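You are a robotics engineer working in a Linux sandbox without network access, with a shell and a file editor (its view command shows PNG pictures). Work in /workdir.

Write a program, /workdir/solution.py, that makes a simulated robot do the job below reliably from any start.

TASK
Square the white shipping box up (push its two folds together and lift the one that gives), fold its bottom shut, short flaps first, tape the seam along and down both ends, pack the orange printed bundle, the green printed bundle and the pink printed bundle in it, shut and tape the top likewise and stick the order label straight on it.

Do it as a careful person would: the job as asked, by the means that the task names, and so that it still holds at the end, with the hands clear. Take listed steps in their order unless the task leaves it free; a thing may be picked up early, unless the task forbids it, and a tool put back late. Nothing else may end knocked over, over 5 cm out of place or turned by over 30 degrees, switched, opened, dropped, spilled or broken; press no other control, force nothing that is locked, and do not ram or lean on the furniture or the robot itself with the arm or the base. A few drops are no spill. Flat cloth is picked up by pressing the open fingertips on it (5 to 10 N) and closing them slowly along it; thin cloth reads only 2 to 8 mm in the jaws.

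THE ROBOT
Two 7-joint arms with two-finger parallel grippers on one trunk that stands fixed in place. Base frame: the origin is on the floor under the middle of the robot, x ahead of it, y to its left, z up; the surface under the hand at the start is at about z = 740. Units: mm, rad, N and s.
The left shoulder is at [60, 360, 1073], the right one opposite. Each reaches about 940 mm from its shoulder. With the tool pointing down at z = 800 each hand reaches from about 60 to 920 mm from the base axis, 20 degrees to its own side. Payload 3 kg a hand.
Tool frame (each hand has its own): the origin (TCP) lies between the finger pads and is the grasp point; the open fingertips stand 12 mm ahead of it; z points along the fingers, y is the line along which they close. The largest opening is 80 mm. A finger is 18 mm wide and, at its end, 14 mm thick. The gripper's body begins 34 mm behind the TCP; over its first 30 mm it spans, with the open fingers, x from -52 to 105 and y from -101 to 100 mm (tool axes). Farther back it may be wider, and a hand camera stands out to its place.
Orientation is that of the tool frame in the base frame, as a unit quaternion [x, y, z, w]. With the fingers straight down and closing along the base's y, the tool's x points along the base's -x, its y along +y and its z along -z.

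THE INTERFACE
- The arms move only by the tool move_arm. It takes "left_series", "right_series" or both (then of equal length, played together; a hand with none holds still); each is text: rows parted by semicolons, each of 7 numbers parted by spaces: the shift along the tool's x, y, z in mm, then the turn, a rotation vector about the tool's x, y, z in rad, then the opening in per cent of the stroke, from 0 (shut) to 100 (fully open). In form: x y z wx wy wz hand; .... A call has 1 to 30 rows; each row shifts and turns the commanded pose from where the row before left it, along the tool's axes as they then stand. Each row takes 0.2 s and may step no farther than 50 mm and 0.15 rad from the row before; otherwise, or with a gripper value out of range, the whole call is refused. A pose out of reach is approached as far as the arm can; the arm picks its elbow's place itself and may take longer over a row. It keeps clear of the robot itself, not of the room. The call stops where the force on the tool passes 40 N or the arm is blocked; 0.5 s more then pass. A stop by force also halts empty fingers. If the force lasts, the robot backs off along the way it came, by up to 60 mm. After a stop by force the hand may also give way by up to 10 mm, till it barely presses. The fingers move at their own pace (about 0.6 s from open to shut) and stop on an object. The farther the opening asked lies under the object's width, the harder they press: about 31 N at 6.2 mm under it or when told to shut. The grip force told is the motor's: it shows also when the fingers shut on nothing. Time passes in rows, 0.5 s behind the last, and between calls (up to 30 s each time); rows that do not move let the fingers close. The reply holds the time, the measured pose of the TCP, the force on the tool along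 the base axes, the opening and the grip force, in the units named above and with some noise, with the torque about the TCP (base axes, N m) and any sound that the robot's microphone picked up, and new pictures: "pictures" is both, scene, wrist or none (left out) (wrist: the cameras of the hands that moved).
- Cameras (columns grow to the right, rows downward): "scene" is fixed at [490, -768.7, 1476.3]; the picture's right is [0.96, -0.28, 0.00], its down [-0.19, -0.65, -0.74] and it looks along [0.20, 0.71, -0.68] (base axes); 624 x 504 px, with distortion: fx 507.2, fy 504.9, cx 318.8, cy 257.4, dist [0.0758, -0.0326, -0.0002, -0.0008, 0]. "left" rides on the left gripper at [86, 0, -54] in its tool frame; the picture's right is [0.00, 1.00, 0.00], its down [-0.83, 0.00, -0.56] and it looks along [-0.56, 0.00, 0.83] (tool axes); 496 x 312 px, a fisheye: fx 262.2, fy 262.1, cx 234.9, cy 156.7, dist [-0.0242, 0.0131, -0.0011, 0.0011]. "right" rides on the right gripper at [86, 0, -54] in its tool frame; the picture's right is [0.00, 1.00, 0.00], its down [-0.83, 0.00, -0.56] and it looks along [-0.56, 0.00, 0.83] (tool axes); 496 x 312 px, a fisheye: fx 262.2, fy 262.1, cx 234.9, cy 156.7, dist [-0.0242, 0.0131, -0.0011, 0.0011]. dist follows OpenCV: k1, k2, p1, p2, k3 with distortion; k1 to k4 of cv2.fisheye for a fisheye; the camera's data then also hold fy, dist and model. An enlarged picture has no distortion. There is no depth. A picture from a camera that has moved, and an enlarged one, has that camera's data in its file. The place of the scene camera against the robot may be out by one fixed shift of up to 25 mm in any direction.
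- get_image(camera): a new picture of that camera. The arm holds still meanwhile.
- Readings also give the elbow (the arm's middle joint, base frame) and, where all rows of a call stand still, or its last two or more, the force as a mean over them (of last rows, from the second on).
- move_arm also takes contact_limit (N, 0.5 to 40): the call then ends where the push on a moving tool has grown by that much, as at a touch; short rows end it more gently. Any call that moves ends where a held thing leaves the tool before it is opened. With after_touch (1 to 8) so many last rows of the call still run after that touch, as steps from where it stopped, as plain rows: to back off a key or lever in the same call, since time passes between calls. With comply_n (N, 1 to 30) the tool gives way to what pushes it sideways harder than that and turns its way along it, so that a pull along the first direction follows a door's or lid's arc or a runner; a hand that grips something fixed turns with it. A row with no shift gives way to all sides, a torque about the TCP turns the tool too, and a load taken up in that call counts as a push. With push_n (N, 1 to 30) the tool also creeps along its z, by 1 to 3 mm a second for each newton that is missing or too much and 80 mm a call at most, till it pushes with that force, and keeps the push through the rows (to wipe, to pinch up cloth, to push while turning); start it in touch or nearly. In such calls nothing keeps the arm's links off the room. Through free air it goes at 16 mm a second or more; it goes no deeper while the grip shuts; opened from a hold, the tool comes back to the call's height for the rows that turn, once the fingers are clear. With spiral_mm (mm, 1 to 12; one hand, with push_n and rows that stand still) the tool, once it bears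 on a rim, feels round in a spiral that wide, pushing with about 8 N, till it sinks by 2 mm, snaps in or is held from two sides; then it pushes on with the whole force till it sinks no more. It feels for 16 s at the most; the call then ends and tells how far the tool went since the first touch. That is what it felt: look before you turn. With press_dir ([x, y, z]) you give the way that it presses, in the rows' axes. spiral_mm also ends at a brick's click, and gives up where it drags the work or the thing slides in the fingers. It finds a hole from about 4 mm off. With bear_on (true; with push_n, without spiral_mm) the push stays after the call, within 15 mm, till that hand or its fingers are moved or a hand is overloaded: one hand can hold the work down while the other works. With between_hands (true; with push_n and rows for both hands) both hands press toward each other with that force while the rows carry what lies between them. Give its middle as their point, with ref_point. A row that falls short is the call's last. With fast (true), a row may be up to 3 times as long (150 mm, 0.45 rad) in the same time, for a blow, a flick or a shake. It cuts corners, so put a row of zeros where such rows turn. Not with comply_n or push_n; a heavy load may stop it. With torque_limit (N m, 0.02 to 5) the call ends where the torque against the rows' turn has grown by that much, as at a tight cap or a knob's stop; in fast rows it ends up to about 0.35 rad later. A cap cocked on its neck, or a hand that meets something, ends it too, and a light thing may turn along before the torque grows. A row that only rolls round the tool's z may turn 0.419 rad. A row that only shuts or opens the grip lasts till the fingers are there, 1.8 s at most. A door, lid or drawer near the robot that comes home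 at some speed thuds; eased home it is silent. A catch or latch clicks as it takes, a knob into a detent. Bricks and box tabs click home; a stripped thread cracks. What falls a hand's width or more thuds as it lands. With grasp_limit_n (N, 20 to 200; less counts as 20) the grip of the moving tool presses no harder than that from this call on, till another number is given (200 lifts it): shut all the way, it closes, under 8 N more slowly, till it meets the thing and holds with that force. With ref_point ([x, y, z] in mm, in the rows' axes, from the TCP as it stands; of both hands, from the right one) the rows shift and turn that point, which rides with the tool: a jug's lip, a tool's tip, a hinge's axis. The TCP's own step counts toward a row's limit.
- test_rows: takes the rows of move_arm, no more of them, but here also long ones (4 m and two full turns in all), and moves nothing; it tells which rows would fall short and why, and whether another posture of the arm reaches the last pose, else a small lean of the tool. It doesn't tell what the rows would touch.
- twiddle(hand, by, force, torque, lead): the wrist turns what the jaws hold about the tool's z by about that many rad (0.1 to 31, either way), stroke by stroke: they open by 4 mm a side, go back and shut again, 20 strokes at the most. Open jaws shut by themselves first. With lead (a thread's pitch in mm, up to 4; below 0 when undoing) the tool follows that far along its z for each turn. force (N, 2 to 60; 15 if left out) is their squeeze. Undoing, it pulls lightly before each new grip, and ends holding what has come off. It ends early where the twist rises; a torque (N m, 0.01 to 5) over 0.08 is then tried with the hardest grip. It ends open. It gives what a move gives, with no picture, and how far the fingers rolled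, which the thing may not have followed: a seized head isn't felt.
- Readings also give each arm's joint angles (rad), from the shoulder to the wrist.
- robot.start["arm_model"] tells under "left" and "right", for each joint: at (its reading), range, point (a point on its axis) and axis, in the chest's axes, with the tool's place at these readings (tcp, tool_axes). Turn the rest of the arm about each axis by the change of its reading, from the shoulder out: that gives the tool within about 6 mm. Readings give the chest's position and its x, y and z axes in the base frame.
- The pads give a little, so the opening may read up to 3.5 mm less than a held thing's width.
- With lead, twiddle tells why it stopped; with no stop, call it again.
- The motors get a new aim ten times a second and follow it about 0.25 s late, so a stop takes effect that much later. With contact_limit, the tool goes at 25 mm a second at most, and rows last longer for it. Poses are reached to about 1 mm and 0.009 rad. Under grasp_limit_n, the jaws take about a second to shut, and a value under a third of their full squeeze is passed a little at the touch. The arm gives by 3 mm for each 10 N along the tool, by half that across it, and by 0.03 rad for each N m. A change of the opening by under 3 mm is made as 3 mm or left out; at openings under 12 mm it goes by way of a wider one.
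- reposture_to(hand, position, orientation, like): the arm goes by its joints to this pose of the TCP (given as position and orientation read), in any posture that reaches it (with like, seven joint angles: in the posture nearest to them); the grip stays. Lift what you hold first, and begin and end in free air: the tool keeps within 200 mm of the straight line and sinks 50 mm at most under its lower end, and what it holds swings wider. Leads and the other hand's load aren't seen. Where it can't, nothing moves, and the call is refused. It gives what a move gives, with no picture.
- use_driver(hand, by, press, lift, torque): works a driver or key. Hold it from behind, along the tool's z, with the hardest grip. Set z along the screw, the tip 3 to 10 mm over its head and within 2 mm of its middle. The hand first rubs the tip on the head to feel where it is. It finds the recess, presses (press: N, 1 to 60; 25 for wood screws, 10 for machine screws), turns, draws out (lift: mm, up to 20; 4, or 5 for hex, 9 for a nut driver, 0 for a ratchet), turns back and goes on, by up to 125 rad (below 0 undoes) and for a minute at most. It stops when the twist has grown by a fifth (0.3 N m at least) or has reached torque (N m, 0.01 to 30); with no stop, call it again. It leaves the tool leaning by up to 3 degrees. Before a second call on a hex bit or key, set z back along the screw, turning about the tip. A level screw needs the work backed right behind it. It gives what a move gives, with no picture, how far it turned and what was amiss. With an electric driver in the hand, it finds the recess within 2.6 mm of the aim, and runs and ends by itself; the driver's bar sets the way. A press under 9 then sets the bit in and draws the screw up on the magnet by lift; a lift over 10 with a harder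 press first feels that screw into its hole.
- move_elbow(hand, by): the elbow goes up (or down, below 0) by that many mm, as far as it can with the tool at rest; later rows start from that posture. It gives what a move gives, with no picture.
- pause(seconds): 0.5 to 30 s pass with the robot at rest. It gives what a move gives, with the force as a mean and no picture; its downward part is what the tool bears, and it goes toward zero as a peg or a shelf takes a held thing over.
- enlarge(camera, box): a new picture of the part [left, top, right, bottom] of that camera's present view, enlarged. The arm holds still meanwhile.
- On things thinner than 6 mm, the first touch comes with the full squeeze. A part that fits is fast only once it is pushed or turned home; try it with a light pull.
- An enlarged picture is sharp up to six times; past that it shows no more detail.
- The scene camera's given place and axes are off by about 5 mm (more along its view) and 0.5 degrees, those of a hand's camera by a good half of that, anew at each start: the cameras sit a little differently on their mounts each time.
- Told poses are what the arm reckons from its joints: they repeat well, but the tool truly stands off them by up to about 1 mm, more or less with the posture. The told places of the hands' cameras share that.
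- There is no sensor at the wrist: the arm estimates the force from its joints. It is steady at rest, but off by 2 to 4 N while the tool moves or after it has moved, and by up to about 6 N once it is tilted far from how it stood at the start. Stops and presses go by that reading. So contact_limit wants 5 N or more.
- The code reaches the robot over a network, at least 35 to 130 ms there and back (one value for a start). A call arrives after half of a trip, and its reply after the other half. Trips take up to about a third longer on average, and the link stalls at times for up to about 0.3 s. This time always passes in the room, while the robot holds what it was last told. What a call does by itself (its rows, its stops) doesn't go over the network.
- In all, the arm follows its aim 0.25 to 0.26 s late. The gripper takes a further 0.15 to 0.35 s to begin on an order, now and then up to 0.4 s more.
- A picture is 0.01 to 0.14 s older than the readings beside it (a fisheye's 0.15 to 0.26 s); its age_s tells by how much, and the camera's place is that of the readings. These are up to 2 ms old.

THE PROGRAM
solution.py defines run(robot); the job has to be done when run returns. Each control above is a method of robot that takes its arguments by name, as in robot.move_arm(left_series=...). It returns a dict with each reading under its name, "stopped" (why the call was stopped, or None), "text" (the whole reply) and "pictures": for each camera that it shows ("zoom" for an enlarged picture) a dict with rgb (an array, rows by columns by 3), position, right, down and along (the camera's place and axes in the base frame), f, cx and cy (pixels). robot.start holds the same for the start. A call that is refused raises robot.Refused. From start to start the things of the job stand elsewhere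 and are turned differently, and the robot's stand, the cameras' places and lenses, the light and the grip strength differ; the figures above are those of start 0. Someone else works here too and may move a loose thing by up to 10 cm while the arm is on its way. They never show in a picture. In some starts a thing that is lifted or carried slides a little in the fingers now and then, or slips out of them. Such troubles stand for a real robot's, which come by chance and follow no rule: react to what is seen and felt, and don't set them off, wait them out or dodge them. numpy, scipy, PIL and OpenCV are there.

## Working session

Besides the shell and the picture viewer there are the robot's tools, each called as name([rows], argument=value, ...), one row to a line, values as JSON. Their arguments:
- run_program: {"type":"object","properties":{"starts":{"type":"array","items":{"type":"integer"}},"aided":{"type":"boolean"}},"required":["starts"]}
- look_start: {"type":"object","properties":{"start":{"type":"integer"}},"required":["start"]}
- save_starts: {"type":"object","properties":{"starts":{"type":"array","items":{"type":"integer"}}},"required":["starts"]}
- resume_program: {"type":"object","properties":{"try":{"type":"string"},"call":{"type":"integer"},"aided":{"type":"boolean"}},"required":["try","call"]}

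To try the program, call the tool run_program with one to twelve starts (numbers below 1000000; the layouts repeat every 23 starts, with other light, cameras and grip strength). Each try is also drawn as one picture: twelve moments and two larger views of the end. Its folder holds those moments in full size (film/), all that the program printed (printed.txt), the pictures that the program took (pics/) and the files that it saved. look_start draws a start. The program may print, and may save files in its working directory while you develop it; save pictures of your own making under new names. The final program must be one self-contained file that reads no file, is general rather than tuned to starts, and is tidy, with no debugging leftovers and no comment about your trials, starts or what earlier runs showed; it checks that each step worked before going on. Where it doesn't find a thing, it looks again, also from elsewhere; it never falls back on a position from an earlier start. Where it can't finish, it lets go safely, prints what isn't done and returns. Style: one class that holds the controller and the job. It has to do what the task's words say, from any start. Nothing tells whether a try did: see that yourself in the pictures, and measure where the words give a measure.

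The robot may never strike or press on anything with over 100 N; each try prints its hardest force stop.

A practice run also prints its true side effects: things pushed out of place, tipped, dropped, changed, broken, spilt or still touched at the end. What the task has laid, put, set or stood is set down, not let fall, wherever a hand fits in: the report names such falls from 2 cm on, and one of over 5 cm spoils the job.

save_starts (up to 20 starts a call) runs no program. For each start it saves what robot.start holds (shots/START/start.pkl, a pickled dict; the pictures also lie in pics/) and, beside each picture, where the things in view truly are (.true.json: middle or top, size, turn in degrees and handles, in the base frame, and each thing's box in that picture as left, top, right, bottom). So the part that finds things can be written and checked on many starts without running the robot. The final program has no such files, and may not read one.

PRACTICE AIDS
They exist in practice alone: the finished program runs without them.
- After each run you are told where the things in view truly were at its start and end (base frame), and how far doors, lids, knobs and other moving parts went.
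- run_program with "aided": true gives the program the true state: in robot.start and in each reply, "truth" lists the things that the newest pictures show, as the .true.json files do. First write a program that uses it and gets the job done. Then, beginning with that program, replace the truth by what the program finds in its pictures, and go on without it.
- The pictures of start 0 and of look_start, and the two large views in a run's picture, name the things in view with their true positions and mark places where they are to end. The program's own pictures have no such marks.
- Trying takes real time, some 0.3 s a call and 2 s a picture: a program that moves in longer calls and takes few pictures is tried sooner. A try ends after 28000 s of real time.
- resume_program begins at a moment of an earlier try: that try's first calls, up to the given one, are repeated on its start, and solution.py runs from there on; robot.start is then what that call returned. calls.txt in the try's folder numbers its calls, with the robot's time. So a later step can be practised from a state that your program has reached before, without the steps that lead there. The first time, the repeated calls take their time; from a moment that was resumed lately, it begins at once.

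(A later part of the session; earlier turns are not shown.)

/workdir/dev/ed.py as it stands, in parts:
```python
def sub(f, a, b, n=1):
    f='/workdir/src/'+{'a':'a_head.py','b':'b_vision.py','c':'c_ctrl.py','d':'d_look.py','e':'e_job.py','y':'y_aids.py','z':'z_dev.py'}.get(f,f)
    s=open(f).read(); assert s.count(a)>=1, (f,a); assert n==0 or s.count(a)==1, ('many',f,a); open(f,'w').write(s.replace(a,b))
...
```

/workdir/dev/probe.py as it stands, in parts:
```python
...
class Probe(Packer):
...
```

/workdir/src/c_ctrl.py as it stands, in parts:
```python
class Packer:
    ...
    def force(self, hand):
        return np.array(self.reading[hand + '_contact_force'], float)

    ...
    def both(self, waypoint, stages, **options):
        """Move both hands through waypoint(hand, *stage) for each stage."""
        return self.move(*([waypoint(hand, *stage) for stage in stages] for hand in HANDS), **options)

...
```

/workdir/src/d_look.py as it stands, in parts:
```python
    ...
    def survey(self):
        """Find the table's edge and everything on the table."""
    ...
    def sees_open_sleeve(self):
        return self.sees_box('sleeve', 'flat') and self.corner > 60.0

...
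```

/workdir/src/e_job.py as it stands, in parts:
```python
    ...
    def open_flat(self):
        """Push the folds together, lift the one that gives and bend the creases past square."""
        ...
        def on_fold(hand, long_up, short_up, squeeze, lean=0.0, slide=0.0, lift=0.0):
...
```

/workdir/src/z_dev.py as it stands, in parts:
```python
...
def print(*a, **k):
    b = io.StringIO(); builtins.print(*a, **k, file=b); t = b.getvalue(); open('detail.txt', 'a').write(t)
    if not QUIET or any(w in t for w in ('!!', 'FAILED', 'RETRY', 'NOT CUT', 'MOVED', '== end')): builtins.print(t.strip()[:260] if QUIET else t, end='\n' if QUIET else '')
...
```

```bash
cd /workdir && sed -n 1,82p solution.py && sed -n 780,790p solution.py && sed -n 865,1020p solution.py && sed -n 1710,1774p solution.py
```

```text
"""Erect, tape, pack, seal and label a shipping box with two arms.

Lengths are in mm and angles in degrees. A spot is (x, y, yaw) on the table; its
axes are u (along the thing) and n (to the left of u). A hand's pose is (place of
the TCP, rotation matrix), and a waypoint is a pose with the opening in per cent.
"""
from contextlib import suppress
from functools import partial
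from itertools import product

import cv2
import numpy as np
from scipy.spatial.transform import Rotation

X, Y, Z = np.eye(3)
HANDS = ('left', 'right')
SIDE = {'left': 1, 'right': -1}
# The table's height, and how far in from its edge it is free.
TABLE, TABLE_DEEP = 740.0, 350.0
SHOULDER = {'left': np.array([60.0, 360.0, 1073.0]), 'right': np.array([60.0, -360.0, 1073.0])}
WRIST, REACH, APART = 210.0, 790.0, 270.0

# The hand in its own axes, and its bulky parts as (middle, half length in x, half length in y).
TIP, FINGER_HALF, FINGER_THICK = 12.0, 9.0, 14.0
HAND_PARTS = [([0.0, 0.0, -34.0], 32.0, 101.0), ([0.0, 0.0, -90.0], 32.0, 101.0), ([60.0, 0.0, -60.0], 45.0, 25.0)]

# The box: lengths between its creases, and outer half sizes.
LONG, WIDE, DEEP, FLAP, CARD = 270.0, 160.0, 91.0, 80.0, 3.4
HALF_LONG, HALF_WIDE = 138.5, 83.4
# Heights of the short and the long flaps' creases, upside down and upright.
CREASES = {'bottom': (909.0, 912.0), 'top': (830.0, 832.5)}
FLOOR = 748.0
CARD_COLOUR = np.array([1.06, 1.0, 0.91])

# A bundle's length, the distance between its end caps, and its width and height as it lies flat or on its side.
BUNDLE_LONG, CAPS_APART, SECTIONS = 245.0, 228.0, [(42.0, 28.0), (28.0, 42.0)]
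COLOURS = ('orange', 'green', 'pink')
# Ways to take a bundle: the hand's pitch and roll, and how far from the middle.
GRASPS = [(10.0, roll, off_centre) for roll in (0.0, -6.0, 6.0, -12.0, 12.0) for off_centre in (45.0, 65.0)]
# Ways to slide a bundle under the fingertips: where along it they press, and which way they go.
DRAGS = [(0.0, heading) for heading in range(0, 360, 45)] + [(100.0, 0), (-100.0, 180)]

# The tape gun as it lies, from the middle of its handle.
GUN_HEIGHT, GUN_HANDLE, GUN_END, GUN_SWING = 769.0, 22.0, -42.0, 289.0
GUN_GRIP, GUN_LEAN = np.array([65.0, 0.0, 1.0]), 5.0
GUN_HUB = np.array([131.0, 26.0, 793.0])
# The middle of the roll when the gun stands on its edge, and the roll's radius.
STANDING_ROLL, ROLL_RADIUS = np.array([127.0, 0.0, 799.0]), 57.0
ROLLER, ROLLER_RADIUS = np.array([235.0, -33.0, 0.0]), 12.0
TAPE_END, END_LEAN = 42.0, 80.0

LABEL, FEEDER = np.array([114.0, 76.0]), np.array([122.0, 118.0])
LABEL_HEIGHT, FEEDER_BEHIND, LABEL_ASIDE = 815.0, 25.0, 38.0

# What each thing covers of the table, as discs (along, aside, radius); the label's includes its feeder.
FOOTPRINTS = {
    **{name: [(along, 0.0, 13.0) for along in range(-55, 70, 15)] + [(131.0, 26 * up, 57.0), (235.0, -33 * up, 25.0)]
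       for name, up in (('gun', 1), ('overturned gun', -1))},
    **{name: [(grip + along, aside, 0.0) for along in (-39.0, 0.0, 39.0) for aside in np.linspace(-101.0, 101.0, 9)]
       + [(grip - 79.0, 0.0, 25.0)]
       for name, grip in (('hand', 0.0), ('hand on gun', 59.0), ('hand on overturned gun', GUN_END))},
    'label': [(along, aside, 0.0) for along in range(-36, 90, 20) for aside in (-59.0, 59.0)]
             + [(-57.0, aside, 0.0) for aside in (-38.0, 0.0, 38.0)],
    'box': [(along, aside, 20.0) for along in range(-120, 121, 30) for aside in range(-140, 141, 35)],
    **{colour: [(along, 0.0, 22.0) for along in range(-105, 106, 21)] for colour in COLOURS},
}

# Where a hand looks over the table from: ahead, to its own side, and up.
LOOKOUTS = [(520.0, 300.0, 1130.0), (680.0, 240.0, 1090.0), (600.0, 450.0, 1060.0)]

# Joint angles that the arms keep near to in each kind of work.
POSTURES = {
    'home': {'left': [-0.06, -0.25, -0.06, 2.2, 0.0, 1.2, -0.12],
             'right': [0.06, -0.25, 0.06, 2.2, 0.0, 1.2, 0.12]},
    'tip': {'left': [-0.18, -0.11, 0.09, 2.36, 1.59, 1.22, -0.17],
            'right': [0.17, -0.11, -0.3, 2.35, 1.54, 1.22, -0.17]},
    'turn': {'left': [0.09, 0.6, -0.06, 1.4, 1.25, 1.7, -2.04],
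             'right': [0.14, 0.0, -0.3, 2.3, 1.45, 1.3, -2.26]},
    'label': {'right': [1.8, 1.0, -1.3, 2.1, 0.9, 0.3, 1.8]},
}


    def sees_box(self, state, otherwise):
        self.look_at_box(state, otherwise)
        return self.state == state

    def sees_open_sleeve(self):
        return self.sees_box('sleeve', 'flat') and self.corner > 60.0

    def look_at_held_flaps(self, end):
        """See that the long flaps lie shut under the left hand, and where the box now stands."""
        centre, u, n = axes(self.box, CREASES[end][1] + 190.0)
        self.move(right=(centre + 55.0 * u - 85.0 * n, downward(-n)), settle=1)

    # ------------------------------------------------------------ squaring up

    def place_for_flat(self):
        def merit(spot):
            way = [self.box + (spot - self.box) * part for part in np.linspace(0.1, 1.0, 10)]
            room = min(clearance(spot, 215.0, 70.0, self.things), 55.0)
            tightest = min(10.0, *(clearance(on, 215.0, 126.0, self.things) for on in way))
            return room + 3 * tightest - abs(spot[1] - 20.0) / 10

        return max((np.array([self.table_edge + 77.0, y, -90.0]) for y in np.arange(-180.0, 160.0, 5.0)), key=merit)

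    def lay_out(self):
        """Slide the flat box under two fingertips to where both folds are free."""
        def press(hand, spot, height):
            centre, u, _ = axes(spot, height)
            return resting(centre - SIDE[hand] * 120.0 * u, Z, downward(-SIDE[hand] * u))

        for _ in range(4):
            self.follow_things()
            goal = self.place_for_flat()
            if np.all(np.abs(self.box - goal) < [12.0, 20.0, 3.0]):
                return
            self.travel(900.0, *(press(hand, self.box, 770.0) for hand in HANDS))
            self.both(press, [(self.box, 770.0)])
            self.both(press, [(self.box, TABLE + 4.0)], step=5.0, settle=2)
            self.both(press, [(goal, TABLE + 4.0)], step=8.0, swing=2.0, settle=1)
            self.both(press, [(goal, 770.0)], step=10.0)
            self.box = goal
            self.look_at_box('flat')
        raise RuntimeError('the flat box does not slide into place')

    def open_flat(self):
        """Push the folds together, lift the one that gives and bend the creases past square."""
        if self.state == 'flat':
            self.lay_out()
        centre, u, _ = axes(self.box, TABLE + 3.0)
        first = max(2.0, self.corner)
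        hinge = centre + (LONG - WIDE * cos(first)) / 2 * u

        def on_fold(hand, long_up, short_up, squeeze, lean=0.0, slide=0.0, lift=0.0):
            pivot = hinge + slide * u + lift * Z
            short = cos(short_up) * u + sin(short_up) * Z
            folds = {'left': pivot + LONG * (sin(long_up) * Z - cos(long_up) * u), 'right': pivot + WIDE * short}
            inward = SIDE[hand] * unit(folds['right'] - folds['left'])
            spread = long_up + short_up
            point = folds[hand] + (squeeze - 1.2 * CARD * sin(spread / 2)) * inward
            if hand == 'left':
                rotation, above_tip = downward(-u, lean), 1.0
                point = point + np.interp(spread, [60, 100], [0, 8]) * short
            else:
                rotation, above_tip = downward(u, np.interp(spread, [100, 142], [0, 13])), 4.0
            return point + rotation @ [FINGER_HALF, 0.0, above_tip - TIP], rotation, 0.0

        rising = [(0, 6, 10), (0, 12, 9), (0, 20, 6), (4, 22, 6)]
        lifting = [(10, 30, 3), (15, 35, 3), (25, 45, 3, 10, 10), (35, 55, 3, 20, 25), (42, 65, 3, 28, 35),
                   (46, 74, 3, 35, 35), (50, 80, 3, 40, 35), (55, 87, 3, 47, 35)]
        self.both(on_fold, [(0, first, -9, 0, 0, 120 + first), (0, first, -9, 0, 0, 30)])
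        self.both(on_fold, [(0, first, -9)], step=8.0)
        self.both(on_fold, [(0, first, 10)], step=3.0, settle=1)
        for stages, step in (rising, 4.0), (lifting, 8.0):
            ahead = [stage for stage in stages if stage[0] + stage[1] > first]
            self.both(on_fold, ahead or [(0, first, 10)], step=step)
        self.keep_bent(30)
        self.both(on_fold, [(49, 84, 2, 41, 35), (42, 81, 2, 35, 35), (30, 77, 2, 28, 35), (20, 73, 2, 20, 35),
                            (10, 69, 2, 12, 35), (1, 65, 2, 8, 35)], step=8.0, settle=1)
        self.move(left=shifted(self.aim['left'], -14 * u), right=on_fold('right', 1, 65, -12, 0, 35), step=4.0)
        self.move(left=shifted(self.aim['left'], 200 * Z - 10 * u),
                  right=shifted(self.aim['right'], 30 * u + 150 * Z), step=20.0)
        self.box = np.array([*(hinge - 70.0 * u)[:2], self.box[2]])

    @staticmethod
    def clamp(point, outward, axis, roll, tilt):
        """Open fingertips against a wall; at roll 0 the camera is up and the wrist raised by tilt."""
        rotation = turn(axis, roll) @ frame(-cos(tilt) * outward - sin(tilt) * Z, Z)
        return point - rotation @ [FINGER_HALF * np.clip(tilt / 7.0, -1, 1), 0.0, TIP], rotation, 75.0

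    def unclamp(self):
        """Lower the box between the hands until it stands, and part them."""
        self.move(*(shifted(self.aim[hand], -150.0 * Z) for hand in HANDS), step=5.0, contact_limit=8, may_stop=True)
        self.move(*(shifted(self.aim[hand], 40.0 * SIDE[hand] * Y) for hand in HANDS), step=5.0, may_stop=True)

    def stand_up(self):
        """Take the lying sleeve between both hands and stand it on its top flaps."""
        centre, u, n = axes(self.box)
        start = centre + 80.0 * (1 / sin(self.corner) - 1) * cos(self.corner) * u
        goal = np.array([self.table_edge + 97.0, np.clip(-10.0, centre[1] - 60.0, centre[1] + 60.0), self.box[2]])
        end = axes(goal)[0] + 32.0 * n

        def on_end(hand, part, apart, lift=0.0):
            height = 129.0 * sin(90 * part) + 112.0 * cos(90 * part) + 12.0 * min(1, 8 * part, 8 * (1 - part))
            middle = start + (end - start) * part + (TABLE + 2.0 + height + lift) * Z
            return self.clamp(middle - SIDE[hand] * apart * u, -SIDE[hand] * u, -u, 90 * part - 60, 25.0)

        for hand in HANDS:
            self.rise(1100.0, hand)
            self.repose(hand, on_end(hand, 0, 260.0, 270.0), 'tip')
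        self.both(on_end, [(0, 200.0, 60.0), (0, 180.0)], step=30.0)
        for apart in 144.0, 139.0, 135.0, 132.0, 129.0:
            self.both(on_end, [(0, apart)], step=4.0, settle=1)
            if max(np.linalg.norm(self.force(hand)) for hand in HANDS) > 27.0:
                break
        self.put_down = self.unclamp
        if apart > 132.0:
            raise RuntimeError('the sleeve jams between the hands')
        self.both(on_end, [(part, apart) for part in np.linspace(0, 1, 17)], settle=1)
        self.put_down = None
        self.both(on_end, [(1, 165.0)], step=4.0)
        self.both(on_end, [(1, 240.0, 150.0)])
        self.box = goal
        self.go_home()

    def on_long_flap(self, hand, spot, corner, height, opening):
        """The waypoint for pinching a long flap of the upturned box from above."""
        centre, u, n = axes(spot, height)
        across = sin(corner) * n + cos(corner) * u
        point = centre + SIDE[hand] * ((WIDE + CARD) / 2 * across - 90.0 * u)
        return point, downward(-SIDE[hand] * u, 10.0), opening

    def take_long_flaps(self, corner):
        spot = self.box
        self.move(*(shifted(self.aim[hand], (1040.0 - self.aim[hand][0][2]) * Z) for hand in HANDS))
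        self.travel(1040.0, *(self.on_long_flap(hand, spot, corner, 1040.0, 50.0) for hand in HANDS))
        self.both(self.on_long_flap, [(spot, corner, 1010.0, 50.0)])
        self.both(self.on_long_flap, [(spot, corner, 974.0, 50.0)], step=5.0, contact_limit=12)
        self.grip(0.0, *HANDS)
        if min(map(self.width, HANDS)) < 0.8:
            raise RuntimeError('the long flaps are not in the fingers')
        self.both(self.on_long_flap, [(spot, corner, 984.0, 0.0)], step=5.0)

    def leave_long_flaps(self):
        self.move(*(shifted(self.aim[hand], -10.0 * Z) for hand in HANDS), step=5.0, settle=1)
        self.grip(60.0, *HANDS)
        self.rise(1040.0, step=25.0)

    def square(self):
        """Shear the standing box by its long flaps until it stays square by itself."""
        def shear(*corners):
            self.both(self.on_long_flap, [(self.box, corner, 984.0, 0.0) for corner in np.linspace(*corners, 8)],
                      step=8.0, settle=1)

        for attempt in range(4):
            if abs(self.corner - 90.0) < 3.0:
                return
            farthest = 132.0 if attempt and self.corner < 90.0 else self.corner
            self.take_long_flaps(self.corner)
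            shear(self.corner, farthest)
            self.keep_bent(30 if attempt else 1)
            shear(farthest, 90.0)
            self.leave_long_flaps()
            self.look_at_box('upturned')
        raise RuntimeError('the box does not stay square')

    # ------------------------------------------------------------ folding

    def fold_short_bottom(self):

    # ------------------------------------------------------------ the job

    def release(self):
        """Put down what is being carried."""
        put_down, self.put_down = self.put_down, None
        if put_down:
            with suppress(RuntimeError):
                put_down()

    def let_go(self):
        """Put down what is being carried, open the hands and take them out of the way."""
        self.release()
        self.held = None
        self.move(*((None, None, max(60.0, self.opening[hand])) for hand in HANDS), settle=4, may_stop=True)
        self.go_home()

    def persist(self, step, is_done):
        """Try a step until it is seen to be done, letting go after a mishap."""
        trouble = 'it has no effect'
        for _ in range(4):
            try:
                step()
            except RuntimeError as error:
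                trouble = str(error)
                self.let_go()
            if is_done():
                return
        raise RuntimeError(trouble)

    def advance(self, step, result):
        """Try a step until the box is seen in the state that it leads to."""
        self.persist(step, partial(self.sees_box, result, self.state))

    def steps(self):
        return [('find the things', self.survey),
                ('open the flat box', partial(self.persist, self.open_flat, self.sees_open_sleeve)),
                ('stand it bottom up', partial(self.advance, self.stand_up, 'upturned')),
                ('fold the short bottom flaps', partial(self.advance, self.fold_short_bottom, 'half shut')),
                ('carry it to its place', self.carry_box),
                ('shut and tape the bottom', partial(self.seal, 'bottom')),
                ('turn it over', partial(self.advance, self.turn_over, 'upright')),
                ('spread the top flaps', partial(self.advance, self.spread, 'spread')),
                *(('pack the %s bundle' % colour, partial(self.pack, colour)) for colour in COLOURS),
                ('fold the short top flaps', partial(self.persist, self.fold_short_top, self.sees_bundles_covered)),
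                ('shut and tape the top', partial(self.seal, 'top')),
                ('stick the label on', self.stick_label),
                ('take the hands away', self.go_home)]

    def work(self):
        steps = self.steps()
        for index, (name, step) in enumerate(steps):
            try:
                step()
            except (RuntimeError, self.robot.Refused) as error:
                print('Could not %s: %s.' % (name, error))
                print('Not done:', ', '.join(left for left, _ in steps[index:]) + '.')
                with suppress(RuntimeError, self.robot.Refused):
                    self.let_go()
                return
        print('The box is packed, taped and labelled.')


def run(robot):
    Packer(robot).work()
```

```bash
cd /workdir && cat dev/probe.py dev/ed.py dev/final.py && sed -n 520,625p solution.py
```

```text
import sys
body=open(sys.argv[1]).read()
import subprocess; subprocess.run(['python3','/workdir/dev/final.py','/workdir/dev/final_check.py'],stdout=subprocess.DEVNULL,cwd='/workdir')
src=open('/workdir/dev/final_check.py').read()
src=src[:src.index('def run(robot):')]
open('/workdir/solution.py','w').write(src+'''
np.set_printoptions(precision=1, suppress=True, linewidth=200)
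class Probe(Packer):
    k=0
    def tell(s,tag=''):
        r=s.robot.get_image(camera='scene'); s.k+=1
        cv2.imwrite('s%02d.png'%s.k, r['pictures']['scene']['rgb'][:,:,::-1])
        print(s.k,tag,s.pose('right')[0].round(),'w%.1f'%s.width('right'),s.force('right'),np.array(s.reading['right_joint angles']),s.heard,[(t['centre'],t['yaw'],t['tilt'],t['foot_top_z']) for t in r.get('truth',[]) if 'gun' in t['name']]); s.heard=''
'''+body)
def sub(f, a, b, n=1):
    f='/workdir/src/'+{'a':'a_head.py','b':'b_vision.py','c':'c_ctrl.py','d':'d_look.py','e':'e_job.py','y':'y_aids.py','z':'z_dev.py'}.get(f,f)
    s=open(f).read(); assert s.count(a)>=1, (f,a); assert n==0 or s.count(a)==1, ('many',f,a); open(f,'w').write(s.replace(a,b))
def cut(f, a, b, new):
    f='/workdir/src/'+{'a':'a_head.py','b':'b_vision.py','c':'c_ctrl.py','d':'d_look.py','e':'e_job.py','y':'y_aids.py','z':'z_dev.py'}.get(f,f)
    s=open(f).read(); assert s.count(a)==1,(a,s.count(a)); i=s.index(a); j=s.index(b,i+1) if b else len(s); open(f,'w').write(s[:i]+new+s[j:])
import glob, re, sys
src = ''.join(open(f).read().rstrip('\n') + '\n\n' + '\n' * ('c_' in f[-9:-6] and 0) for f in sorted(glob.glob('/workdir/src/[a-x]_*.py')))
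lines = [l for l in src.split('\n') if not re.match(r'\s*self\.(trace|log|log_\w+)\(', l)]
src = '\n'.join(lines).rstrip('\n') + '\n\n\ndef run(robot):\n    Packer(robot).work()\n'
src = re.sub(r'\n{3,}(    [#@d])', r'\n\n\1', src)
src = re.sub(r'\n{2,}(class |def |# ------)', r'\n\n\n\1', src)
compile(src, 'solution.py', 'exec'); assert 'self.log' not in src and 'self.trace' not in src
open(sys.argv[1] if len(sys.argv) > 1 else '/workdir/solution.py', 'w').write(src); print(len(src.split('\n')), 'lines')
    def note(self, reply):
        self.reading.update(reply)
        self.heard += str(reply.get('heard') or '')
        return reply

    def move(self, left=None, right=None, step=45.0, swing=8.0, settle=0, may_stop=False, **options):
        """Play waypoints with one hand or both in step; tell whether they got to the end.

        A waypoint may be short or hold None for what stays as it is. No row goes
        farther than step or turns more than swing; settle rows stand still at the end.
        """
        ways = {hand: way if isinstance(way, list) else [way]
                for hand, way in zip(HANDS, (left, right)) if way is not None}
        tracks = {hand: [(*self.aim[hand], self.opening[hand])] for hand in ways}
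        for index in range(max(map(len, ways.values()))):
            legs, count = {}, 1
            for hand, way in ways.items():
                start, given = tracks[hand][-1], (*way[min(index, len(way) - 1)], None, None)
                place, rotation, opening = (old if new is None else new for old, new in zip(start, given))
                place, rotation = reaching(hand, np.asarray(place, float), rotation)
                shift = place - start[0]
                spin = Rotation.from_matrix(start[1].T @ rotation).as_rotvec()
                legs[hand] = start, shift, spin, opening
                rows = max(np.linalg.norm(shift) / step, np.degrees(np.linalg.norm(spin)) / swing)
                count = max(count, int(np.ceil(rows)))
            for hand, (start, shift, spin, opening) in legs.items():
                tracks[hand] += [(start[0] + shift * part,
                                  start[1] @ Rotation.from_rotvec(spin * part).as_matrix(), opening)
                                 for part in np.arange(1, count + 1) / count]
        for track in tracks.values():
            track += [track[-1]] * settle
        total = len(track)
        for first in range(0, total - 1, 30):
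            parts = {hand: track[first:first + 31] for hand, track in tracks.items()}
            series = {hand + '_series': self.rows(part) for hand, part in parts.items()}
            reply = self.note(self.robot.move_arm(**series, **options))
            for hand, part in parts.items():
                self.aim[hand], self.opening[hand] = part[-1][:2], part[-1][2]
            why = reply['stopped'] or ('a pose is out of reach' if 'out of reach' in reply['text'] else None)
            if why:
                self.aim.update({hand: self.pose(hand) for hand in (HANDS if reply['stopped'] else ways)})
                if not may_stop:
                    raise RuntimeError(why)
                return False
        return True

    @staticmethod
    def rows(track):
        return '; '.join(
            '%.3f %.3f %.3f %.6f %.6f %.6f %.1f' % (
                *(before.T @ (place - origin)), *Rotation.from_matrix(before.T @ rotation).as_rotvec(), opening)
            for (origin, before, _), (place, rotation, opening) in zip(track, track[1:]))

    def both(self, waypoint, stages, **options):
        """Move both hands through waypoint(hand, *stage) for each stage."""
        return self.move(*([waypoint(hand, *stage) for stage in stages] for hand in HANDS), **options)

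    def grip(self, opening, *hands, **options):
        self.move(**{hand: (None, None, opening) for hand in hands}, settle=4, may_stop=True, **options)

    def rise(self, height, *hands, **options):
        """Take hands straight up to at least this height."""
        self.move(**{hand: raised(self.aim[hand], height) for hand in hands or HANDS}, **options)

    def press(self, hand, depth, force):
        """Go down by up to depth; where the fingertips meet something, stay pressing on it with about this force."""
        deepest = shifted(self.aim[hand], -depth * Z)
        if not self.move(**{hand: deepest}, step=4.0, settle=1, contact_limit=force, may_stop=True):
            self.move(**{hand: shifted(self.pose(hand), -0.35 * force * Z)}, settle=2)

    def drag(self, name, hand, press, shift):
        """Slide a thing over the table under the shut fingertips."""
        self.travel(960.0, **{hand: press})
        self.move(**{hand: shifted(press, 25.0 * Z)}, step=15.0, settle=1, contact_limit=10)
        self.press(hand, 30.0, 7.0)
        self.move(**{hand: shifted(self.aim[hand], shift)}, step=8.0, settle=1, may_stop=True)
        self.rise(960.0, hand, step=20.0)
        self.things[name] = self.things[name] + shift

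    def travel(self, height, left=None, right=None, **options):
        """Bring hands over their waypoints at this height or more; they swivel well apart, each the way it can."""
        goals = {hand: raised(goal, height) for hand, goal in zip(HANDS, (left, right)) if goal is not None}
        starts = {hand: raised(self.aim[hand], height) if hand in goals else self.aim[hand] for hand in HANDS}
        joints = {hand: (last_joint(hand, starts[hand]), last_joint(hand, goal)) for hand, goal in goals.items()}
        ways = {hand: [starts[hand]] for hand in goals}
        if max(abs(first - last) for first, last in joints.values()) > 25.0:
            for part in 0.0, 0.5, 1.0:
                places = {hand: start[0] + part * (goals.get(hand, start)[0] - start[0])
                          for hand, start in starts.items()}
                gap = places['left'] - places['right']
                lack = max(0.0, np.sqrt(max(0.0, APART ** 2 - gap[0] ** 2)) - gap[1]) / len(goals)
                for hand, goal in goals.items():
                    heading = bearing(places[hand] - SHOULDER[hand]) + SIDE[hand] * np.mean(joints[hand])
                    rotation = {0.0: starts[hand][1], 0.5: downward(turn(Z, heading) @ -X), 1.0: goal[1]}[part]
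                    ways[hand].append((places[hand] + SIDE[hand] * lack * Y, rotation))
        self.move(**{hand: way + [goals[hand]] for hand, way in ways.items()}, **options)
        self.true_up(*goals)

    def true_up(self, *hands):
        """In free air, take out what the reckoned aim has drifted from the pose that the arm tells."""
        for hand in hands:
            (place, rotation), (aimed_place, aimed) = self.pose(hand), self.aim[hand]
            error = Rotation.from_matrix(aimed.T @ rotation).as_rotvec()
            if np.linalg.norm(place - aimed_place) > 1.5 or np.linalg.norm(error) > 0.012:
                self.aim[hand] = place, aimed @ Rotation.from_rotvec(0.6 * error).as_matrix()
```

```bash
cd /workdir/dev && cat > tmp_e.py <<'EOF'
from ed import *
sub('e',"(10, 69, 2, 12, 35), (1, 65, 2, 8, 35)], step=8.0, settle=1)","(10, 70, 2, 18, 35), (2, 70, -2, 17, 35)], step=8.0, settle=1)")
sub('e',"right=on_fold('right', 1, 65, -12, 0, 35)","right=on_fold('right', 2, 70, -14, 0, 35)")
EOF
python3 tmp_e.py && cat > p1.py <<'EOF'
def run(robot):
    p=Probe(robot); both=p.both
    def spy(w,st,**o):
        r=both(w,st,**o)
        if len(st)==6 and w.__name__=='on_fold': print('down',p.force('left'),p.force('right'),p.heard,end=' ')
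        return r
    p.both=spy; p.survey()
    try:
        p.open_flat(); print(p.sees_open_sleeve(),p.box,p.corner,p.heard,end=' ')
    except RuntimeError as e: print('ERR',e)
EOF
python3 probe.py p1.py
```

```text
(no output)
```

run_program(starts=[248,241,225,231,239,237])

```text
start 248: the program ran to its end; ended at 43 s after 23 calls; force stops 1, the hardest at 40 N; side effects: order orange is still touched; picture: runs/154_start248/film.png
truly, at the start (base frame, mm): white shipping box middle [712.0, 105.0, 742.0], turned -87.0 degrees; orange printed bundle middle [764.0, 314.0, 754.0], turned -2.0 degrees; white shipping box inside top [673.0, 103.0, 823.0], turned -87.0 degrees; green printed bundle middle [761.0, 396.0, 754.0], turned -1.0 degrees; pink printed bundle middle [815.0, 539.0, 754.0], turned 26.0 degrees; order label middle [883.0, -445.0, 815.0], turned -112.0 degrees; white shipping box back bottom flap middle [635.0, -60.0, 751.0], turned to 0.0 degrees (shut 90.0, open 0.0); white shipping box right bottom flap middle [642.0, -114.0, 745.0], turned to -0.0 degrees (shut 90.0, open 0.0); white shipping box back wall middle [721.0, -55.0, 751.0], turned to 178.0 degrees (shut 90.0, open 0.0); white shipping box right wall middle [725.0, -110.0, 745.0], turned to 2.0 degrees (shut 90.0, open 0.0); white shipping box left bottom flap middle [627.0, 155.0, 748.0], turned to 0.0 degrees (shut 90.0, open 0.0); white shipping box back top flap middle [808.0, -50.0, 751.0], turned to 0.0 degrees (shut 90.0, open 0.0); red tape gun middle [772.0, -263.0, 769.0], turned 11.0 degrees; white shipping box front bottom flap middle [626.0, 100.0, 742.0], turned to 0.0 degrees (shut 90.0, open 0.0); white shipping box left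 wall middle [709.0, 160.0, 748.0], turned to 2.0 degrees (shut 90.0, open 0.0); white shipping box front top flap middle [798.0, 110.0, 742.0], turned to 0.0 degrees (shut 90.0, open 0.0)
truly, at the end (base frame, mm): orange printed bundle middle [687.0, 280.0, 754.0], turned -2.0 degrees; white shipping box inside top [615.0, 110.0, 823.0], turned -90.0 degrees; green printed bundle middle [761.0, 396.0, 754.0], turned -1.0 degrees; pink printed bundle middle [815.0, 539.0, 754.0], turned 26.0 degrees; order label middle [883.0, -445.0, 815.0], turned -112.0 degrees; white shipping box left wall middle [654.0, 165.0, 748.0], turned to 2.0 degrees (shut 90.0, open 0.0); white shipping box right wall middle [655.0, -105.0, 745.0], turned to 2.0 degrees (shut 90.0, open 0.0); white shipping box left top flap middle [737.0, 165.0, 748.0], turned to 0.0 degrees (shut 90.0, open 0.0); white shipping box left bottom flap middle [572.0, 165.0, 748.0], turned to 0.0 degrees (shut 90.0, open 0.0); white shipping box right bottom flap middle [572.0, -105.0, 745.0], turned to -0.0 degrees (shut 90.0, open 0.0); white shipping box right top flap middle [737.0, -105.0, 745.0], turned to 0.0 degrees (shut 90.0, open 0.0); red tape gun middle [772.0, -263.0, 769.0], turned 11.0 degrees; white shipping box back wall middle [655.0, -50.0, 751.0], turned to 178.0 degrees (shut 90.0, open 0.0); white shipping box back bottom flap middle [568.0, -50.0, 751.0], turned to 0.0 degrees (shut 90.0, open 0.0); white shipping box front top flap middle [741.0, 110.0, 742.0], turned to 0.1 degrees (shut 90.0, open 0.0); white shipping box back top flap middle [741.0, -50.0, 751.0], turned to 0.0 degrees (shut 90.0, open 0.0)
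truly, parts that move: white shipping box back bottom flap turns from 90 (shut) to 0 (open) degrees: 0 at the start, 0 to 0 on the way, 0 at the end; white shipping box right bottom flap turns from 90 (shut) to 0 (open) degrees: -0 at the start, -0 to -0 on the way, -0 at the end; white shipping box back wall turns from 90 (shut) to 0 (open) degrees: 178 at the start, 178 to 178 on the way, 178 at the end; white shipping box right wall turns from 90 (shut) to 0 (open) degrees: 2 at the start, 2 to 2 on the way, 2 at the end; white shipping box left bottom flap turns from 90 (shut) to 0 (open) degrees: 0 at the start, 0 to 0 on the way, 0 at the end; white shipping box back top flap turns from 90 (shut) to 0 (open) degrees: 0 at the start, 0 to 0 on the way, 0 at the end; white shipping box front bottom flap turns from 90 (shut) to 0 (open) degrees: 0 at the start, 0 to 0.1 on the way, 0.1 at the end; white shipping box left wall turns from 90 (shut) to 0 (open) degrees: 2 at the start, 2 to 2 on the way, 2 at the end
ERR stopped in row 2 (left hand): the force on the tool passed its limit at 40 N (the readings are from after the stop); the commanded pose is now the measured one

start 241: the program ran to its end; ended at 108 s after 35 calls; force stops 0; side effects: none; picture: runs/154_start241/film.png
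truly, at the start (base frame, mm): orange printed bundle middle [777.0, 271.0, 754.0], turned 3.0 degrees; white shipping box inside top [696.0, 88.0, 823.0], turned -87.0 degrees; green printed bundle middle [734.0, 340.0, 754.0], turned -1.0 degrees; pink printed bundle middle [707.0, 462.0, 754.0], turned 148.0 degrees; order label middle [731.0, -485.0, 815.0], turned -102.0 degrees; white shipping box right bottom flap middle [663.0, -128.0, 745.0], turned to -0.0 degrees (shut 90.0, open 0.0); white shipping box back bottom flap middle [657.0, -73.0, 751.0], turned to 0.0 degrees (shut 90.0, open 0.0); red tape gun middle [741.0, -297.0, 769.0], turned -6.0 degrees; white shipping box right wall middle [746.0, -125.0, 745.0], turned to 2.0 degrees (shut 90.0, open 0.0); white shipping box back wall middle [743.0, -69.0, 751.0], turned to 178.0 degrees (shut 90.0, open 0.0); white shipping box left bottom flap middle [651.0, 142.0, 748.0], turned to 0.0 degrees (shut 90.0, open 0.0); white shipping box right top flap middle [828.0, -121.0, 745.0], turned to -0.0 degrees (shut 90.0, open 0.0); white shipping box back top flap middle [829.0, -66.0, 751.0], turned to 0.0 degrees (shut 90.0, open 0.0); white shipping box front bottom flap middle [649.0, 86.0, 742.0], turned to 0.0 degrees (shut 90.0, open 0.0); white shipping box left wall middle [733.0, 145.0, 748.0], turned to 2.0 degrees (shut 90.0, open 0.0); label feeder middle [756.0, -491.0, 777.0], turned -102.0 degrees
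truly, at the end (base frame, mm): white shipping box middle [607.0, 8.0, 742.0], turned -90.0 degrees; orange printed bundle middle [777.0, 271.0, 754.0], turned 3.0 degrees; green printed bundle middle [734.0, 340.0, 754.0], turned -1.0 degrees; pink printed bundle middle [707.0, 462.0, 754.0], turned 148.0 degrees; order label middle [731.0, -485.0, 815.0], turned -102.0 degrees; white shipping box back wall middle [607.0, -14.0, 904.0], turned to 97.9 degrees (shut 90.0, open 0.0); white shipping box back top flap middle [693.0, -14.0, 904.0], turned to 0.0 degrees (shut 90.0, open 0.0); white shipping box back bottom flap middle [521.0, -13.0, 904.0], turned to 0.0 degrees (shut 90.0, open 0.0); white shipping box left wall middle [608.0, 134.0, 823.0], turned to 82.1 degrees (shut 90.0, open 0.0); white shipping box right wall middle [606.0, -140.0, 823.0], turned to 82.1 degrees (shut 90.0, open 0.0); white shipping box left top flap middle [690.0, 134.0, 823.0], turned to 0.0 degrees (shut 90.0, open 0.0); white shipping box left bottom flap middle [525.0, 135.0, 823.0], turned to 0.0 degrees (shut 90.0, open 0.0); white shipping box right top flap middle [689.0, -140.0, 823.0], turned to -0.0 degrees (shut 90.0, open 0.0); white shipping box right bottom flap middle [524.0, -139.0, 823.0], turned to -0.0 degrees (shut 90.0, open 0.0); red tape gun middle [741.0, -297.0, 769.0], turned -6.0 degrees; white shipping box front top flap middle [693.0, 8.0, 742.0], turned to 0.0 degrees (shut 90.0, open 0.0)
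truly, parts that move: white shipping box right bottom flap turns from 90 (shut) to 0 (open) degrees: -0 at the start, -0 to -0 on the way, -0 at the end; white shipping box back bottom flap turns from 90 (shut) to 0 (open) degrees: 0 at the start, 0 to 0 on the way, 0 at the end; white shipping box right wall turns from 90 (shut) to 0 (open) degrees: 2 at the start, 2 to 135 on the way, 82.1 at the end; white shipping box back wall turns from 90 (shut) to 0 (open) degrees: 178 at the start, 45 to 178 on the way, 97.9 at the end; white shipping box left bottom flap turns from 90 (shut) to 0 (open) degrees: 0 at the start, 0 to 0 on the way, 0 at the end; white shipping box right top flap turns from 90 (shut) to 0 (open) degrees: -0 at the start, -0 to -0 on the way, -0 at the end; white shipping box back top flap turns from 90 (shut) to 0 (open) degrees: 0 at the start, 0 to 0 on the way, 0 at the end; white shipping box front bottom flap turns from 90 (shut) to 0 (open) degrees: 0 at the start, 0 to 0.1 on the way, 0.1 at the end
down [ 0.1  0.4 -0.1] [1.2 0.9 0.9]  True [606.8  -2.  -90.2] 80.625

start 225: the program ran to its end; ended at 104 s after 35 calls; force stops 0; side effects: none; picture: runs/154_start225/film.png
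truly, at the start (base frame, mm): white shipping box middle [712.0, 105.0, 742.0], turned -87.0 degrees; orange printed bundle middle [764.0, 314.0, 754.0], turned -2.0 degrees; white shipping box inside top [673.0, 103.0, 823.0], turned -87.0 degrees; green printed bundle middle [761.0, 396.0, 754.0], turned -1.0 degrees; pink printed bundle middle [815.0, 539.0, 754.0], turned 26.0 degrees; order label middle [883.0, -445.0, 815.0], turned -112.0 degrees; white shipping box back bottom flap middle [635.0, -60.0, 751.0], turned to 0.0 degrees (shut 90.0, open 0.0); white shipping box back wall middle [721.0, -55.0, 751.0], turned to 178.0 degrees (shut 90.0, open 0.0); red tape gun middle [772.0, -263.0, 769.0], turned 11.0 degrees; white shipping box back top flap middle [808.0, -50.0, 751.0], turned to 0.0 degrees (shut 90.0, open 0.0); white shipping box left bottom flap middle [627.0, 155.0, 748.0], turned to 0.0 degrees (shut 90.0, open 0.0); white shipping box left wall middle [709.0, 160.0, 748.0], turned to 2.0 degrees (shut 90.0, open 0.0); white shipping box front bottom flap middle [626.0, 100.0, 742.0], turned to 0.0 degrees (shut 90.0, open 0.0); white shipping box left top flap middle [791.0, 165.0, 748.0], turned to 0.0 degrees (shut 90.0, open 0.0); white shipping box front top flap middle [798.0, 110.0, 742.0], turned to 0.0 degrees (shut 90.0, open 0.0); label feeder middle [907.0, -455.0, 777.0], turned -112.0 degrees
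truly, at the end (base frame, mm): orange printed bundle middle [764.0, 314.0, 754.0], turned -2.0 degrees; green printed bundle middle [761.0, 396.0, 754.0], turned -1.0 degrees; pink printed bundle middle [815.0, 539.0, 754.0], turned 26.0 degrees; order label middle [883.0, -445.0, 815.0], turned -112.0 degrees; white shipping box back wall middle [652.0, 22.0, 896.0], turned to 109.9 degrees (shut 90.0, open 0.0); white shipping box back bottom flap middle [565.0, 23.0, 896.0], turned to 0.0 degrees (shut 90.0, open 0.0); white shipping box back top flap middle [738.0, 21.0, 896.0], turned to 0.0 degrees (shut 90.0, open 0.0); white shipping box left wall middle [653.0, 186.0, 820.0], turned to 70.1 degrees (shut 90.0, open 0.0); white shipping box right wall middle [651.0, -88.0, 818.0], turned to 70.1 degrees (shut 90.0, open 0.0); white shipping box left bottom flap middle [571.0, 187.0, 820.0], turned to 0.0 degrees (shut 90.0, open 0.0); white shipping box right bottom flap middle [568.0, -87.0, 818.0], turned to -0.0 degrees (shut 90.0, open 0.0); white shipping box left top flap middle [736.0, 185.0, 820.0], turned to 0.0 degrees (shut 90.0, open 0.0); white shipping box right top flap middle [733.0, -88.0, 818.0], turned to -0.0 degrees (shut 90.0, open 0.0); red tape gun middle [772.0, -263.0, 769.0], turned 11.0 degrees; white shipping box front bottom flap middle [566.0, 77.0, 742.0], turned to 0.1 degrees (shut 90.0, open 0.0); white shipping box front top flap middle [738.0, 75.0, 742.0], turned to 0.0 degrees (shut 90.0, open 0.0)
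truly, parts that move: white shipping box back bottom flap turns from 90 (shut) to 0 (open) degrees: 0 at the start, 0 to 0 on the way, 0 at the end; white shipping box back wall turns from 90 (shut) to 0 (open) degrees: 178 at the start, 45 to 178 on the way, 109.9 at the end; white shipping box back top flap turns from 90 (shut) to 0 (open) degrees: 0 at the start, 0 to 0 on the way, 0 at the end; white shipping box left bottom flap turns from 90 (shut) to 0 (open) degrees: 0 at the start, 0 to 0 on the way, 0 at the end; white shipping box left wall turns from 90 (shut) to 0 (open) degrees: 2 at the start, 2 to 135 on the way, 70.1 at the end; white shipping box front bottom flap turns from 90 (shut) to 0 (open) degrees: 0 at the start, 0 to 0.1 on the way, 0.1 at the end; white shipping box left top flap turns from 90 (shut) to 0 (open) degrees: 0 at the start, 0 to 0 on the way, 0 at the end; white shipping box front top flap turns from 90 (shut) to 0 (open) degrees: 0 at the start, 0 to 0.1 on the way, 0 at the end
down [-1.1  1.8  0.4] [ 1.1 -0.9  2.5]  True [650.5  49.2 -90. ] 69.375

start 231: the program ran to its end; ended at 102 s after 35 calls; force stops 0; side effects: none; picture: runs/154_start231/film.png
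truly, at the start (base frame, mm): white shipping box middle [654.0, -73.0, 742.0], turned -96.0 degrees; orange printed bundle middle [696.0, 145.0, 754.0], turned 5.0 degrees; white shipping box inside top [615.0, -69.0, 823.0], turned -96.0 degrees; green printed bundle middle [728.0, 234.0, 754.0], turned -3.0 degrees; pink printed bundle middle [723.0, 315.0, 754.0], turned 6.0 degrees; order label middle [711.0, -589.0, 815.0], turned -100.0 degrees; white shipping box back bottom flap middle [552.0, -223.0, 751.0], turned to 0.0 degrees (shut 90.0, open 0.0); white shipping box back wall middle [638.0, -232.0, 751.0], turned to 178.0 degrees (shut 90.0, open 0.0); white shipping box front bottom flap middle [569.0, -64.0, 742.0], turned to 0.0 degrees (shut 90.0, open 0.0); white shipping box left bottom flap middle [578.0, -10.0, 748.0], turned to 0.0 degrees (shut 90.0, open 0.0); white shipping box back top flap middle [724.0, -241.0, 751.0], turned to 0.0 degrees (shut 90.0, open 0.0); white shipping box left wall middle [660.0, -18.0, 748.0], turned to 2.0 degrees (shut 90.0, open 0.0); white shipping box front top flap middle [740.0, -82.0, 742.0], turned to 0.0 degrees (shut 90.0, open 0.0); white shipping box left top flap middle [742.0, -27.0, 748.0], turned to 0.0 degrees (shut 90.0, open 0.0)
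truly, at the end (base frame, mm): white shipping box middle [604.0, -124.0, 742.0], turned -90.0 degrees; orange printed bundle middle [696.0, 145.0, 754.0], turned 5.0 degrees; green printed bundle middle [728.0, 234.0, 754.0], turned -3.0 degrees; pink printed bundle middle [723.0, 315.0, 754.0], turned 6.0 degrees; order label middle [711.0, -589.0, 815.0], turned -100.0 degrees; white shipping box back wall middle [604.0, -147.0, 904.0], turned to 98.3 degrees (shut 90.0, open 0.0); white shipping box back bottom flap middle [518.0, -146.0, 904.0], turned to 0.0 degrees (shut 90.0, open 0.0); white shipping box back top flap middle [690.0, -147.0, 904.0], turned to 0.0 degrees (shut 90.0, open 0.0); white shipping box right wall middle [603.0, -272.0, 823.0], turned to 81.7 degrees (shut 90.0, open 0.0); white shipping box left wall middle [605.0, 2.0, 823.0], turned to 81.7 degrees (shut 90.0, open 0.0); white shipping box right bottom flap middle [520.0, -271.0, 822.0], turned to -0.0 degrees (shut 90.0, open 0.0); white shipping box right top flap middle [685.0, -273.0, 822.0], turned to 0.0 degrees (shut 90.0, open 0.0); white shipping box left top flap middle [688.0, 1.0, 823.0], turned to 0.0 degrees (shut 90.0, open 0.0); white shipping box left bottom flap middle [523.0, 2.0, 823.0], turned to 0.0 degrees (shut 90.0, open 0.0); white shipping box front top flap middle [690.0, -124.0, 742.0], turned to 0.0 degrees (shut 90.0, open 0.0); white shipping box front bottom flap middle [518.0, -123.0, 742.0], turned to 0.1 degrees (shut 90.0, open 0.0)
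truly, parts that move: white shipping box back bottom flap turns from 90 (shut) to 0 (open) degrees: 0 at the start, 0 to 0 on the way, 0 at the end; white shipping box back wall turns from 90 (shut) to 0 (open) degrees: 178 at the start, 45 to 178 on the way, 98.3 at the end; white shipping box front bottom flap turns from 90 (shut) to 0 (open) degrees: 0 at the start, 0 to 0.1 on the way, 0.1 at the end; white shipping box left bottom flap turns from 90 (shut) to 0 (open) degrees: 0 at the start, 0 to 0 on the way, 0 at the end; white shipping box back top flap turns from 90 (shut) to 0 (open) degrees: 0 at the start, 0 to 0 on the way, 0 at the end; white shipping box left wall turns from 90 (shut) to 0 (open) degrees: 2 at the start, 2 to 135 on the way, 81.7 at the end; white shipping box front top flap turns from 90 (shut) to 0 (open) degrees: 0 at the start, 0 to 0.1 on the way, 0 at the end; white shipping box left top flap turns from 90 (shut) to 0 (open) degrees: 0 at the start, 0 to 0 on the way, 0 at the end
down [ 1.1 -0.4  1. ] [-0.8 -1.4 -0.9]  True [ 603.5 -135.   -90.6] 81.0

start 239: the program ran to its end; ended at 107 s after 35 calls; force stops 0; side effects: none; picture: runs/154_start239/film.png
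truly, at the start (base frame, mm): white shipping box middle [703.0, 70.0, 742.0], turned -90.0 degrees; orange printed bundle middle [728.0, 265.0, 754.0], turned 1.0 degrees; white shipping box inside top [663.0, 70.0, 823.0], turned -90.0 degrees; green printed bundle middle [734.0, 340.0, 754.0], turned -1.0 degrees; pink printed bundle middle [740.0, 415.0, 754.0], turned 0.0 degrees; order label middle [773.0, -465.0, 815.0], turned -90.0 degrees; white shipping box back bottom flap middle [617.0, -90.0, 751.0], turned to 0.0 degrees (shut 90.0, open 0.0); white shipping box right bottom flap middle [621.0, -145.0, 745.0], turned to -0.0 degrees (shut 90.0, open 0.0); white shipping box back wall middle [703.0, -90.0, 751.0], turned to 178.0 degrees (shut 90.0, open 0.0); white shipping box back top flap middle [789.0, -90.0, 751.0], turned to 0.0 degrees (shut 90.0, open 0.0); red tape gun middle [742.0, -326.0, 769.0], turned 2.0 degrees; white shipping box front bottom flap middle [617.0, 70.0, 742.0], turned to 0.0 degrees (shut 90.0, open 0.0); white shipping box left bottom flap middle [621.0, 125.0, 748.0], turned to 0.0 degrees (shut 90.0, open 0.0); white shipping box front top flap middle [789.0, 70.0, 742.0], turned to 0.0 degrees (shut 90.0, open 0.0); white shipping box left wall middle [703.0, 125.0, 748.0], turned to 2.0 degrees (shut 90.0, open 0.0); white shipping box left top flap middle [785.0, 125.0, 748.0], turned to 0.0 degrees (shut 90.0, open 0.0)
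truly, at the end (base frame, mm): white shipping box middle [607.0, -1.0, 742.0], turned -91.0 degrees; orange printed bundle middle [728.0, 265.0, 754.0], turned 1.0 degrees; green printed bundle middle [734.0, 340.0, 754.0], turned -1.0 degrees; pink printed bundle middle [740.0, 415.0, 754.0], turned 0.0 degrees; order label middle [773.0, -465.0, 815.0], turned -90.0 degrees; white shipping box back wall middle [606.0, -27.0, 903.0], turned to 99.6 degrees (shut 90.0, open 0.0); white shipping box back top flap middle [693.0, -28.0, 903.0], turned to 0.0 degrees (shut 90.0, open 0.0); white shipping box back bottom flap middle [520.0, -26.0, 903.0], turned to 0.0 degrees (shut 90.0, open 0.0); white shipping box right wall middle [605.0, -151.0, 822.0], turned to 80.4 degrees (shut 90.0, open 0.0); white shipping box left wall middle [608.0, 123.0, 823.0], turned to 80.4 degrees (shut 90.0, open 0.0); white shipping box right top flap middle [687.0, -152.0, 822.0], turned to 0.0 degrees (shut 90.0, open 0.0); white shipping box left bottom flap middle [526.0, 124.0, 823.0], turned to 0.0 degrees (shut 90.0, open 0.0); white shipping box right bottom flap middle [522.0, -150.0, 822.0], turned to 0.0 degrees (shut 90.0, open 0.0); white shipping box left top flap middle [691.0, 122.0, 823.0], turned to 0.0 degrees (shut 90.0, open 0.0); red tape gun middle [742.0, -326.0, 769.0], turned 2.0 degrees; white shipping box front bottom flap middle [520.0, 0.0, 742.0], turned to 0.1 degrees (shut 90.0, open 0.0)
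truly, parts that move: white shipping box back bottom flap turns from 90 (shut) to 0 (open) degrees: 0 at the start, 0 to 0 on the way, 0 at the end; white shipping box right bottom flap turns from 90 (shut) to 0 (open) degrees: -0 at the start, -0 to -0 on the way, 0 at the end; white shipping box back wall turns from 90 (shut) to 0 (open) degrees: 178 at the start, 45 to 178 on the way, 99.6 at the end; white shipping box back top flap turns from 90 (shut) to 0 (open) degrees: 0 at the start, 0 to 0 on the way, 0 at the end; white shipping box front bottom flap turns from 90 (shut) to 0 (open) degrees: 0 at the start, 0 to 0.1 on the way, 0.1 at the end; white shipping box left bottom flap turns from 90 (shut) to 0 (open) degrees: 0 at the start, 0 to 0 on the way, 0 at the end; white shipping box front top flap turns from 90 (shut) to 0 (open) degrees: 0 at the start, 0 to 0.1 on the way, 0 at the end; white shipping box left wall turns from 90 (shut) to 0 (open) degrees: 2 at the start, 2 to 135 on the way, 80.4 at the end
down [0.7 0.1 2.2] [-0.1  0.2  0.1]  True [606.6 -12.5 -91.1] 78.375

start 237: the program ran to its end; ended at 104 s after 35 calls; force stops 0; side effects: none; picture: runs/154_start237/film.png
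truly, at the start (base frame, mm): white shipping box middle [666.0, 113.0, 742.0], turned -86.0 degrees; orange printed bundle middle [733.0, 300.0, 754.0], turned -4.0 degrees; white shipping box inside top [627.0, 111.0, 823.0], turned -86.0 degrees; green printed bundle middle [843.0, 400.0, 754.0], turned 2.0 degrees; pink printed bundle middle [779.0, 493.0, 754.0], turned -15.0 degrees; order label middle [897.0, -426.0, 815.0], turned -92.0 degrees; white shipping box back bottom flap middle [590.0, -52.0, 751.0], turned to 0.0 degrees (shut 90.0, open 0.0); white shipping box back wall middle [676.0, -47.0, 751.0], turned to 178.0 degrees (shut 90.0, open 0.0); white shipping box front bottom flap middle [580.0, 108.0, 742.0], turned to 0.0 degrees (shut 90.0, open 0.0); white shipping box left bottom flap middle [581.0, 163.0, 748.0], turned to 0.0 degrees (shut 90.0, open 0.0); white shipping box left wall middle [663.0, 168.0, 748.0], turned to 2.0 degrees (shut 90.0, open 0.0); white shipping box back top flap middle [762.0, -41.0, 751.0], turned to 0.0 degrees (shut 90.0, open 0.0); white shipping box left top flap middle [745.0, 173.0, 748.0], turned to 0.0 degrees (shut 90.0, open 0.0); white shipping box front top flap middle [752.0, 118.0, 742.0], turned to 0.0 degrees (shut 90.0, open 0.0)
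truly, at the end (base frame, mm): white shipping box middle [653.0, 49.0, 742.0], turned -90.0 degrees; orange printed bundle middle [733.0, 300.0, 754.0], turned -4.0 degrees; green printed bundle middle [843.0, 400.0, 754.0], turned 2.0 degrees; pink printed bundle middle [779.0, 493.0, 754.0], turned -15.0 degrees; order label middle [897.0, -426.0, 815.0], turned -92.0 degrees; white shipping box back wall middle [653.0, 26.0, 904.0], turned to 98.4 degrees (shut 90.0, open 0.0); white shipping box back top flap middle [739.0, 26.0, 904.0], turned to 0.1 degrees (shut 90.0, open 0.0); white shipping box back bottom flap middle [566.0, 26.0, 904.0], turned to 0.1 degrees (shut 90.0, open 0.0); white shipping box right wall middle [653.0, -99.0, 823.0], turned to 81.6 degrees (shut 90.0, open 0.0); white shipping box left wall middle [652.0, 174.0, 823.0], turned to 81.6 degrees (shut 90.0, open 0.0); white shipping box right top flap middle [735.0, -99.0, 822.0], turned to -0.0 degrees (shut 90.0, open 0.0); white shipping box left top flap middle [735.0, 174.0, 823.0], turned to 0.0 degrees (shut 90.0, open 0.0); white shipping box right bottom flap middle [570.0, -99.0, 822.0], turned to -0.0 degrees (shut 90.0, open 0.0); white shipping box left bottom flap middle [570.0, 174.0, 823.0], turned to 0.0 degrees (shut 90.0, open 0.0); red tape gun middle [800.0, -247.0, 769.0], turned 11.0 degrees; white shipping box front top flap middle [739.0, 49.0, 742.0], turned to 0.0 degrees (shut 90.0, open 0.0)
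truly, parts that move: white shipping box back bottom flap turns from 90 (shut) to 0 (open) degrees: 0 at the start, 0 to 0.1 on the way, 0.1 at the end; white shipping box back wall turns from 90 (shut) to 0 (open) degrees: 178 at the start, 45 to 178 on the way, 98.4 at the end; white shipping box front bottom flap turns from 90 (shut) to 0 (open) degrees: 0 at the start, 0 to 0.1 on the way, 0.1 at the end; white shipping box left bottom flap turns from 90 (shut) to 0 (open) degrees: 0 at the start, 0 to 0 on the way, 0 at the end; white shipping box left wall turns from 90 (shut) to 0 (open) degrees: 2 at the start, 2 to 135 on the way, 81.6 at the end; white shipping box back top flap turns from 90 (shut) to 0 (open) degrees: 0 at the start, 0 to 0.1 on the way, 0.1 at the end; white shipping box left top flap turns from 90 (shut) to 0 (open) degrees: 0 at the start, 0 to 0 on the way, 0 at the end; white shipping box front top flap turns from 90 (shut) to 0 (open) degrees: 0 at the start, 0 to 0.1 on the way, 0 at the end
down [-0.1  2.3  0.4] [0.2 1.  0.3]  True [653.8  38.2 -89.8] 80.875
```

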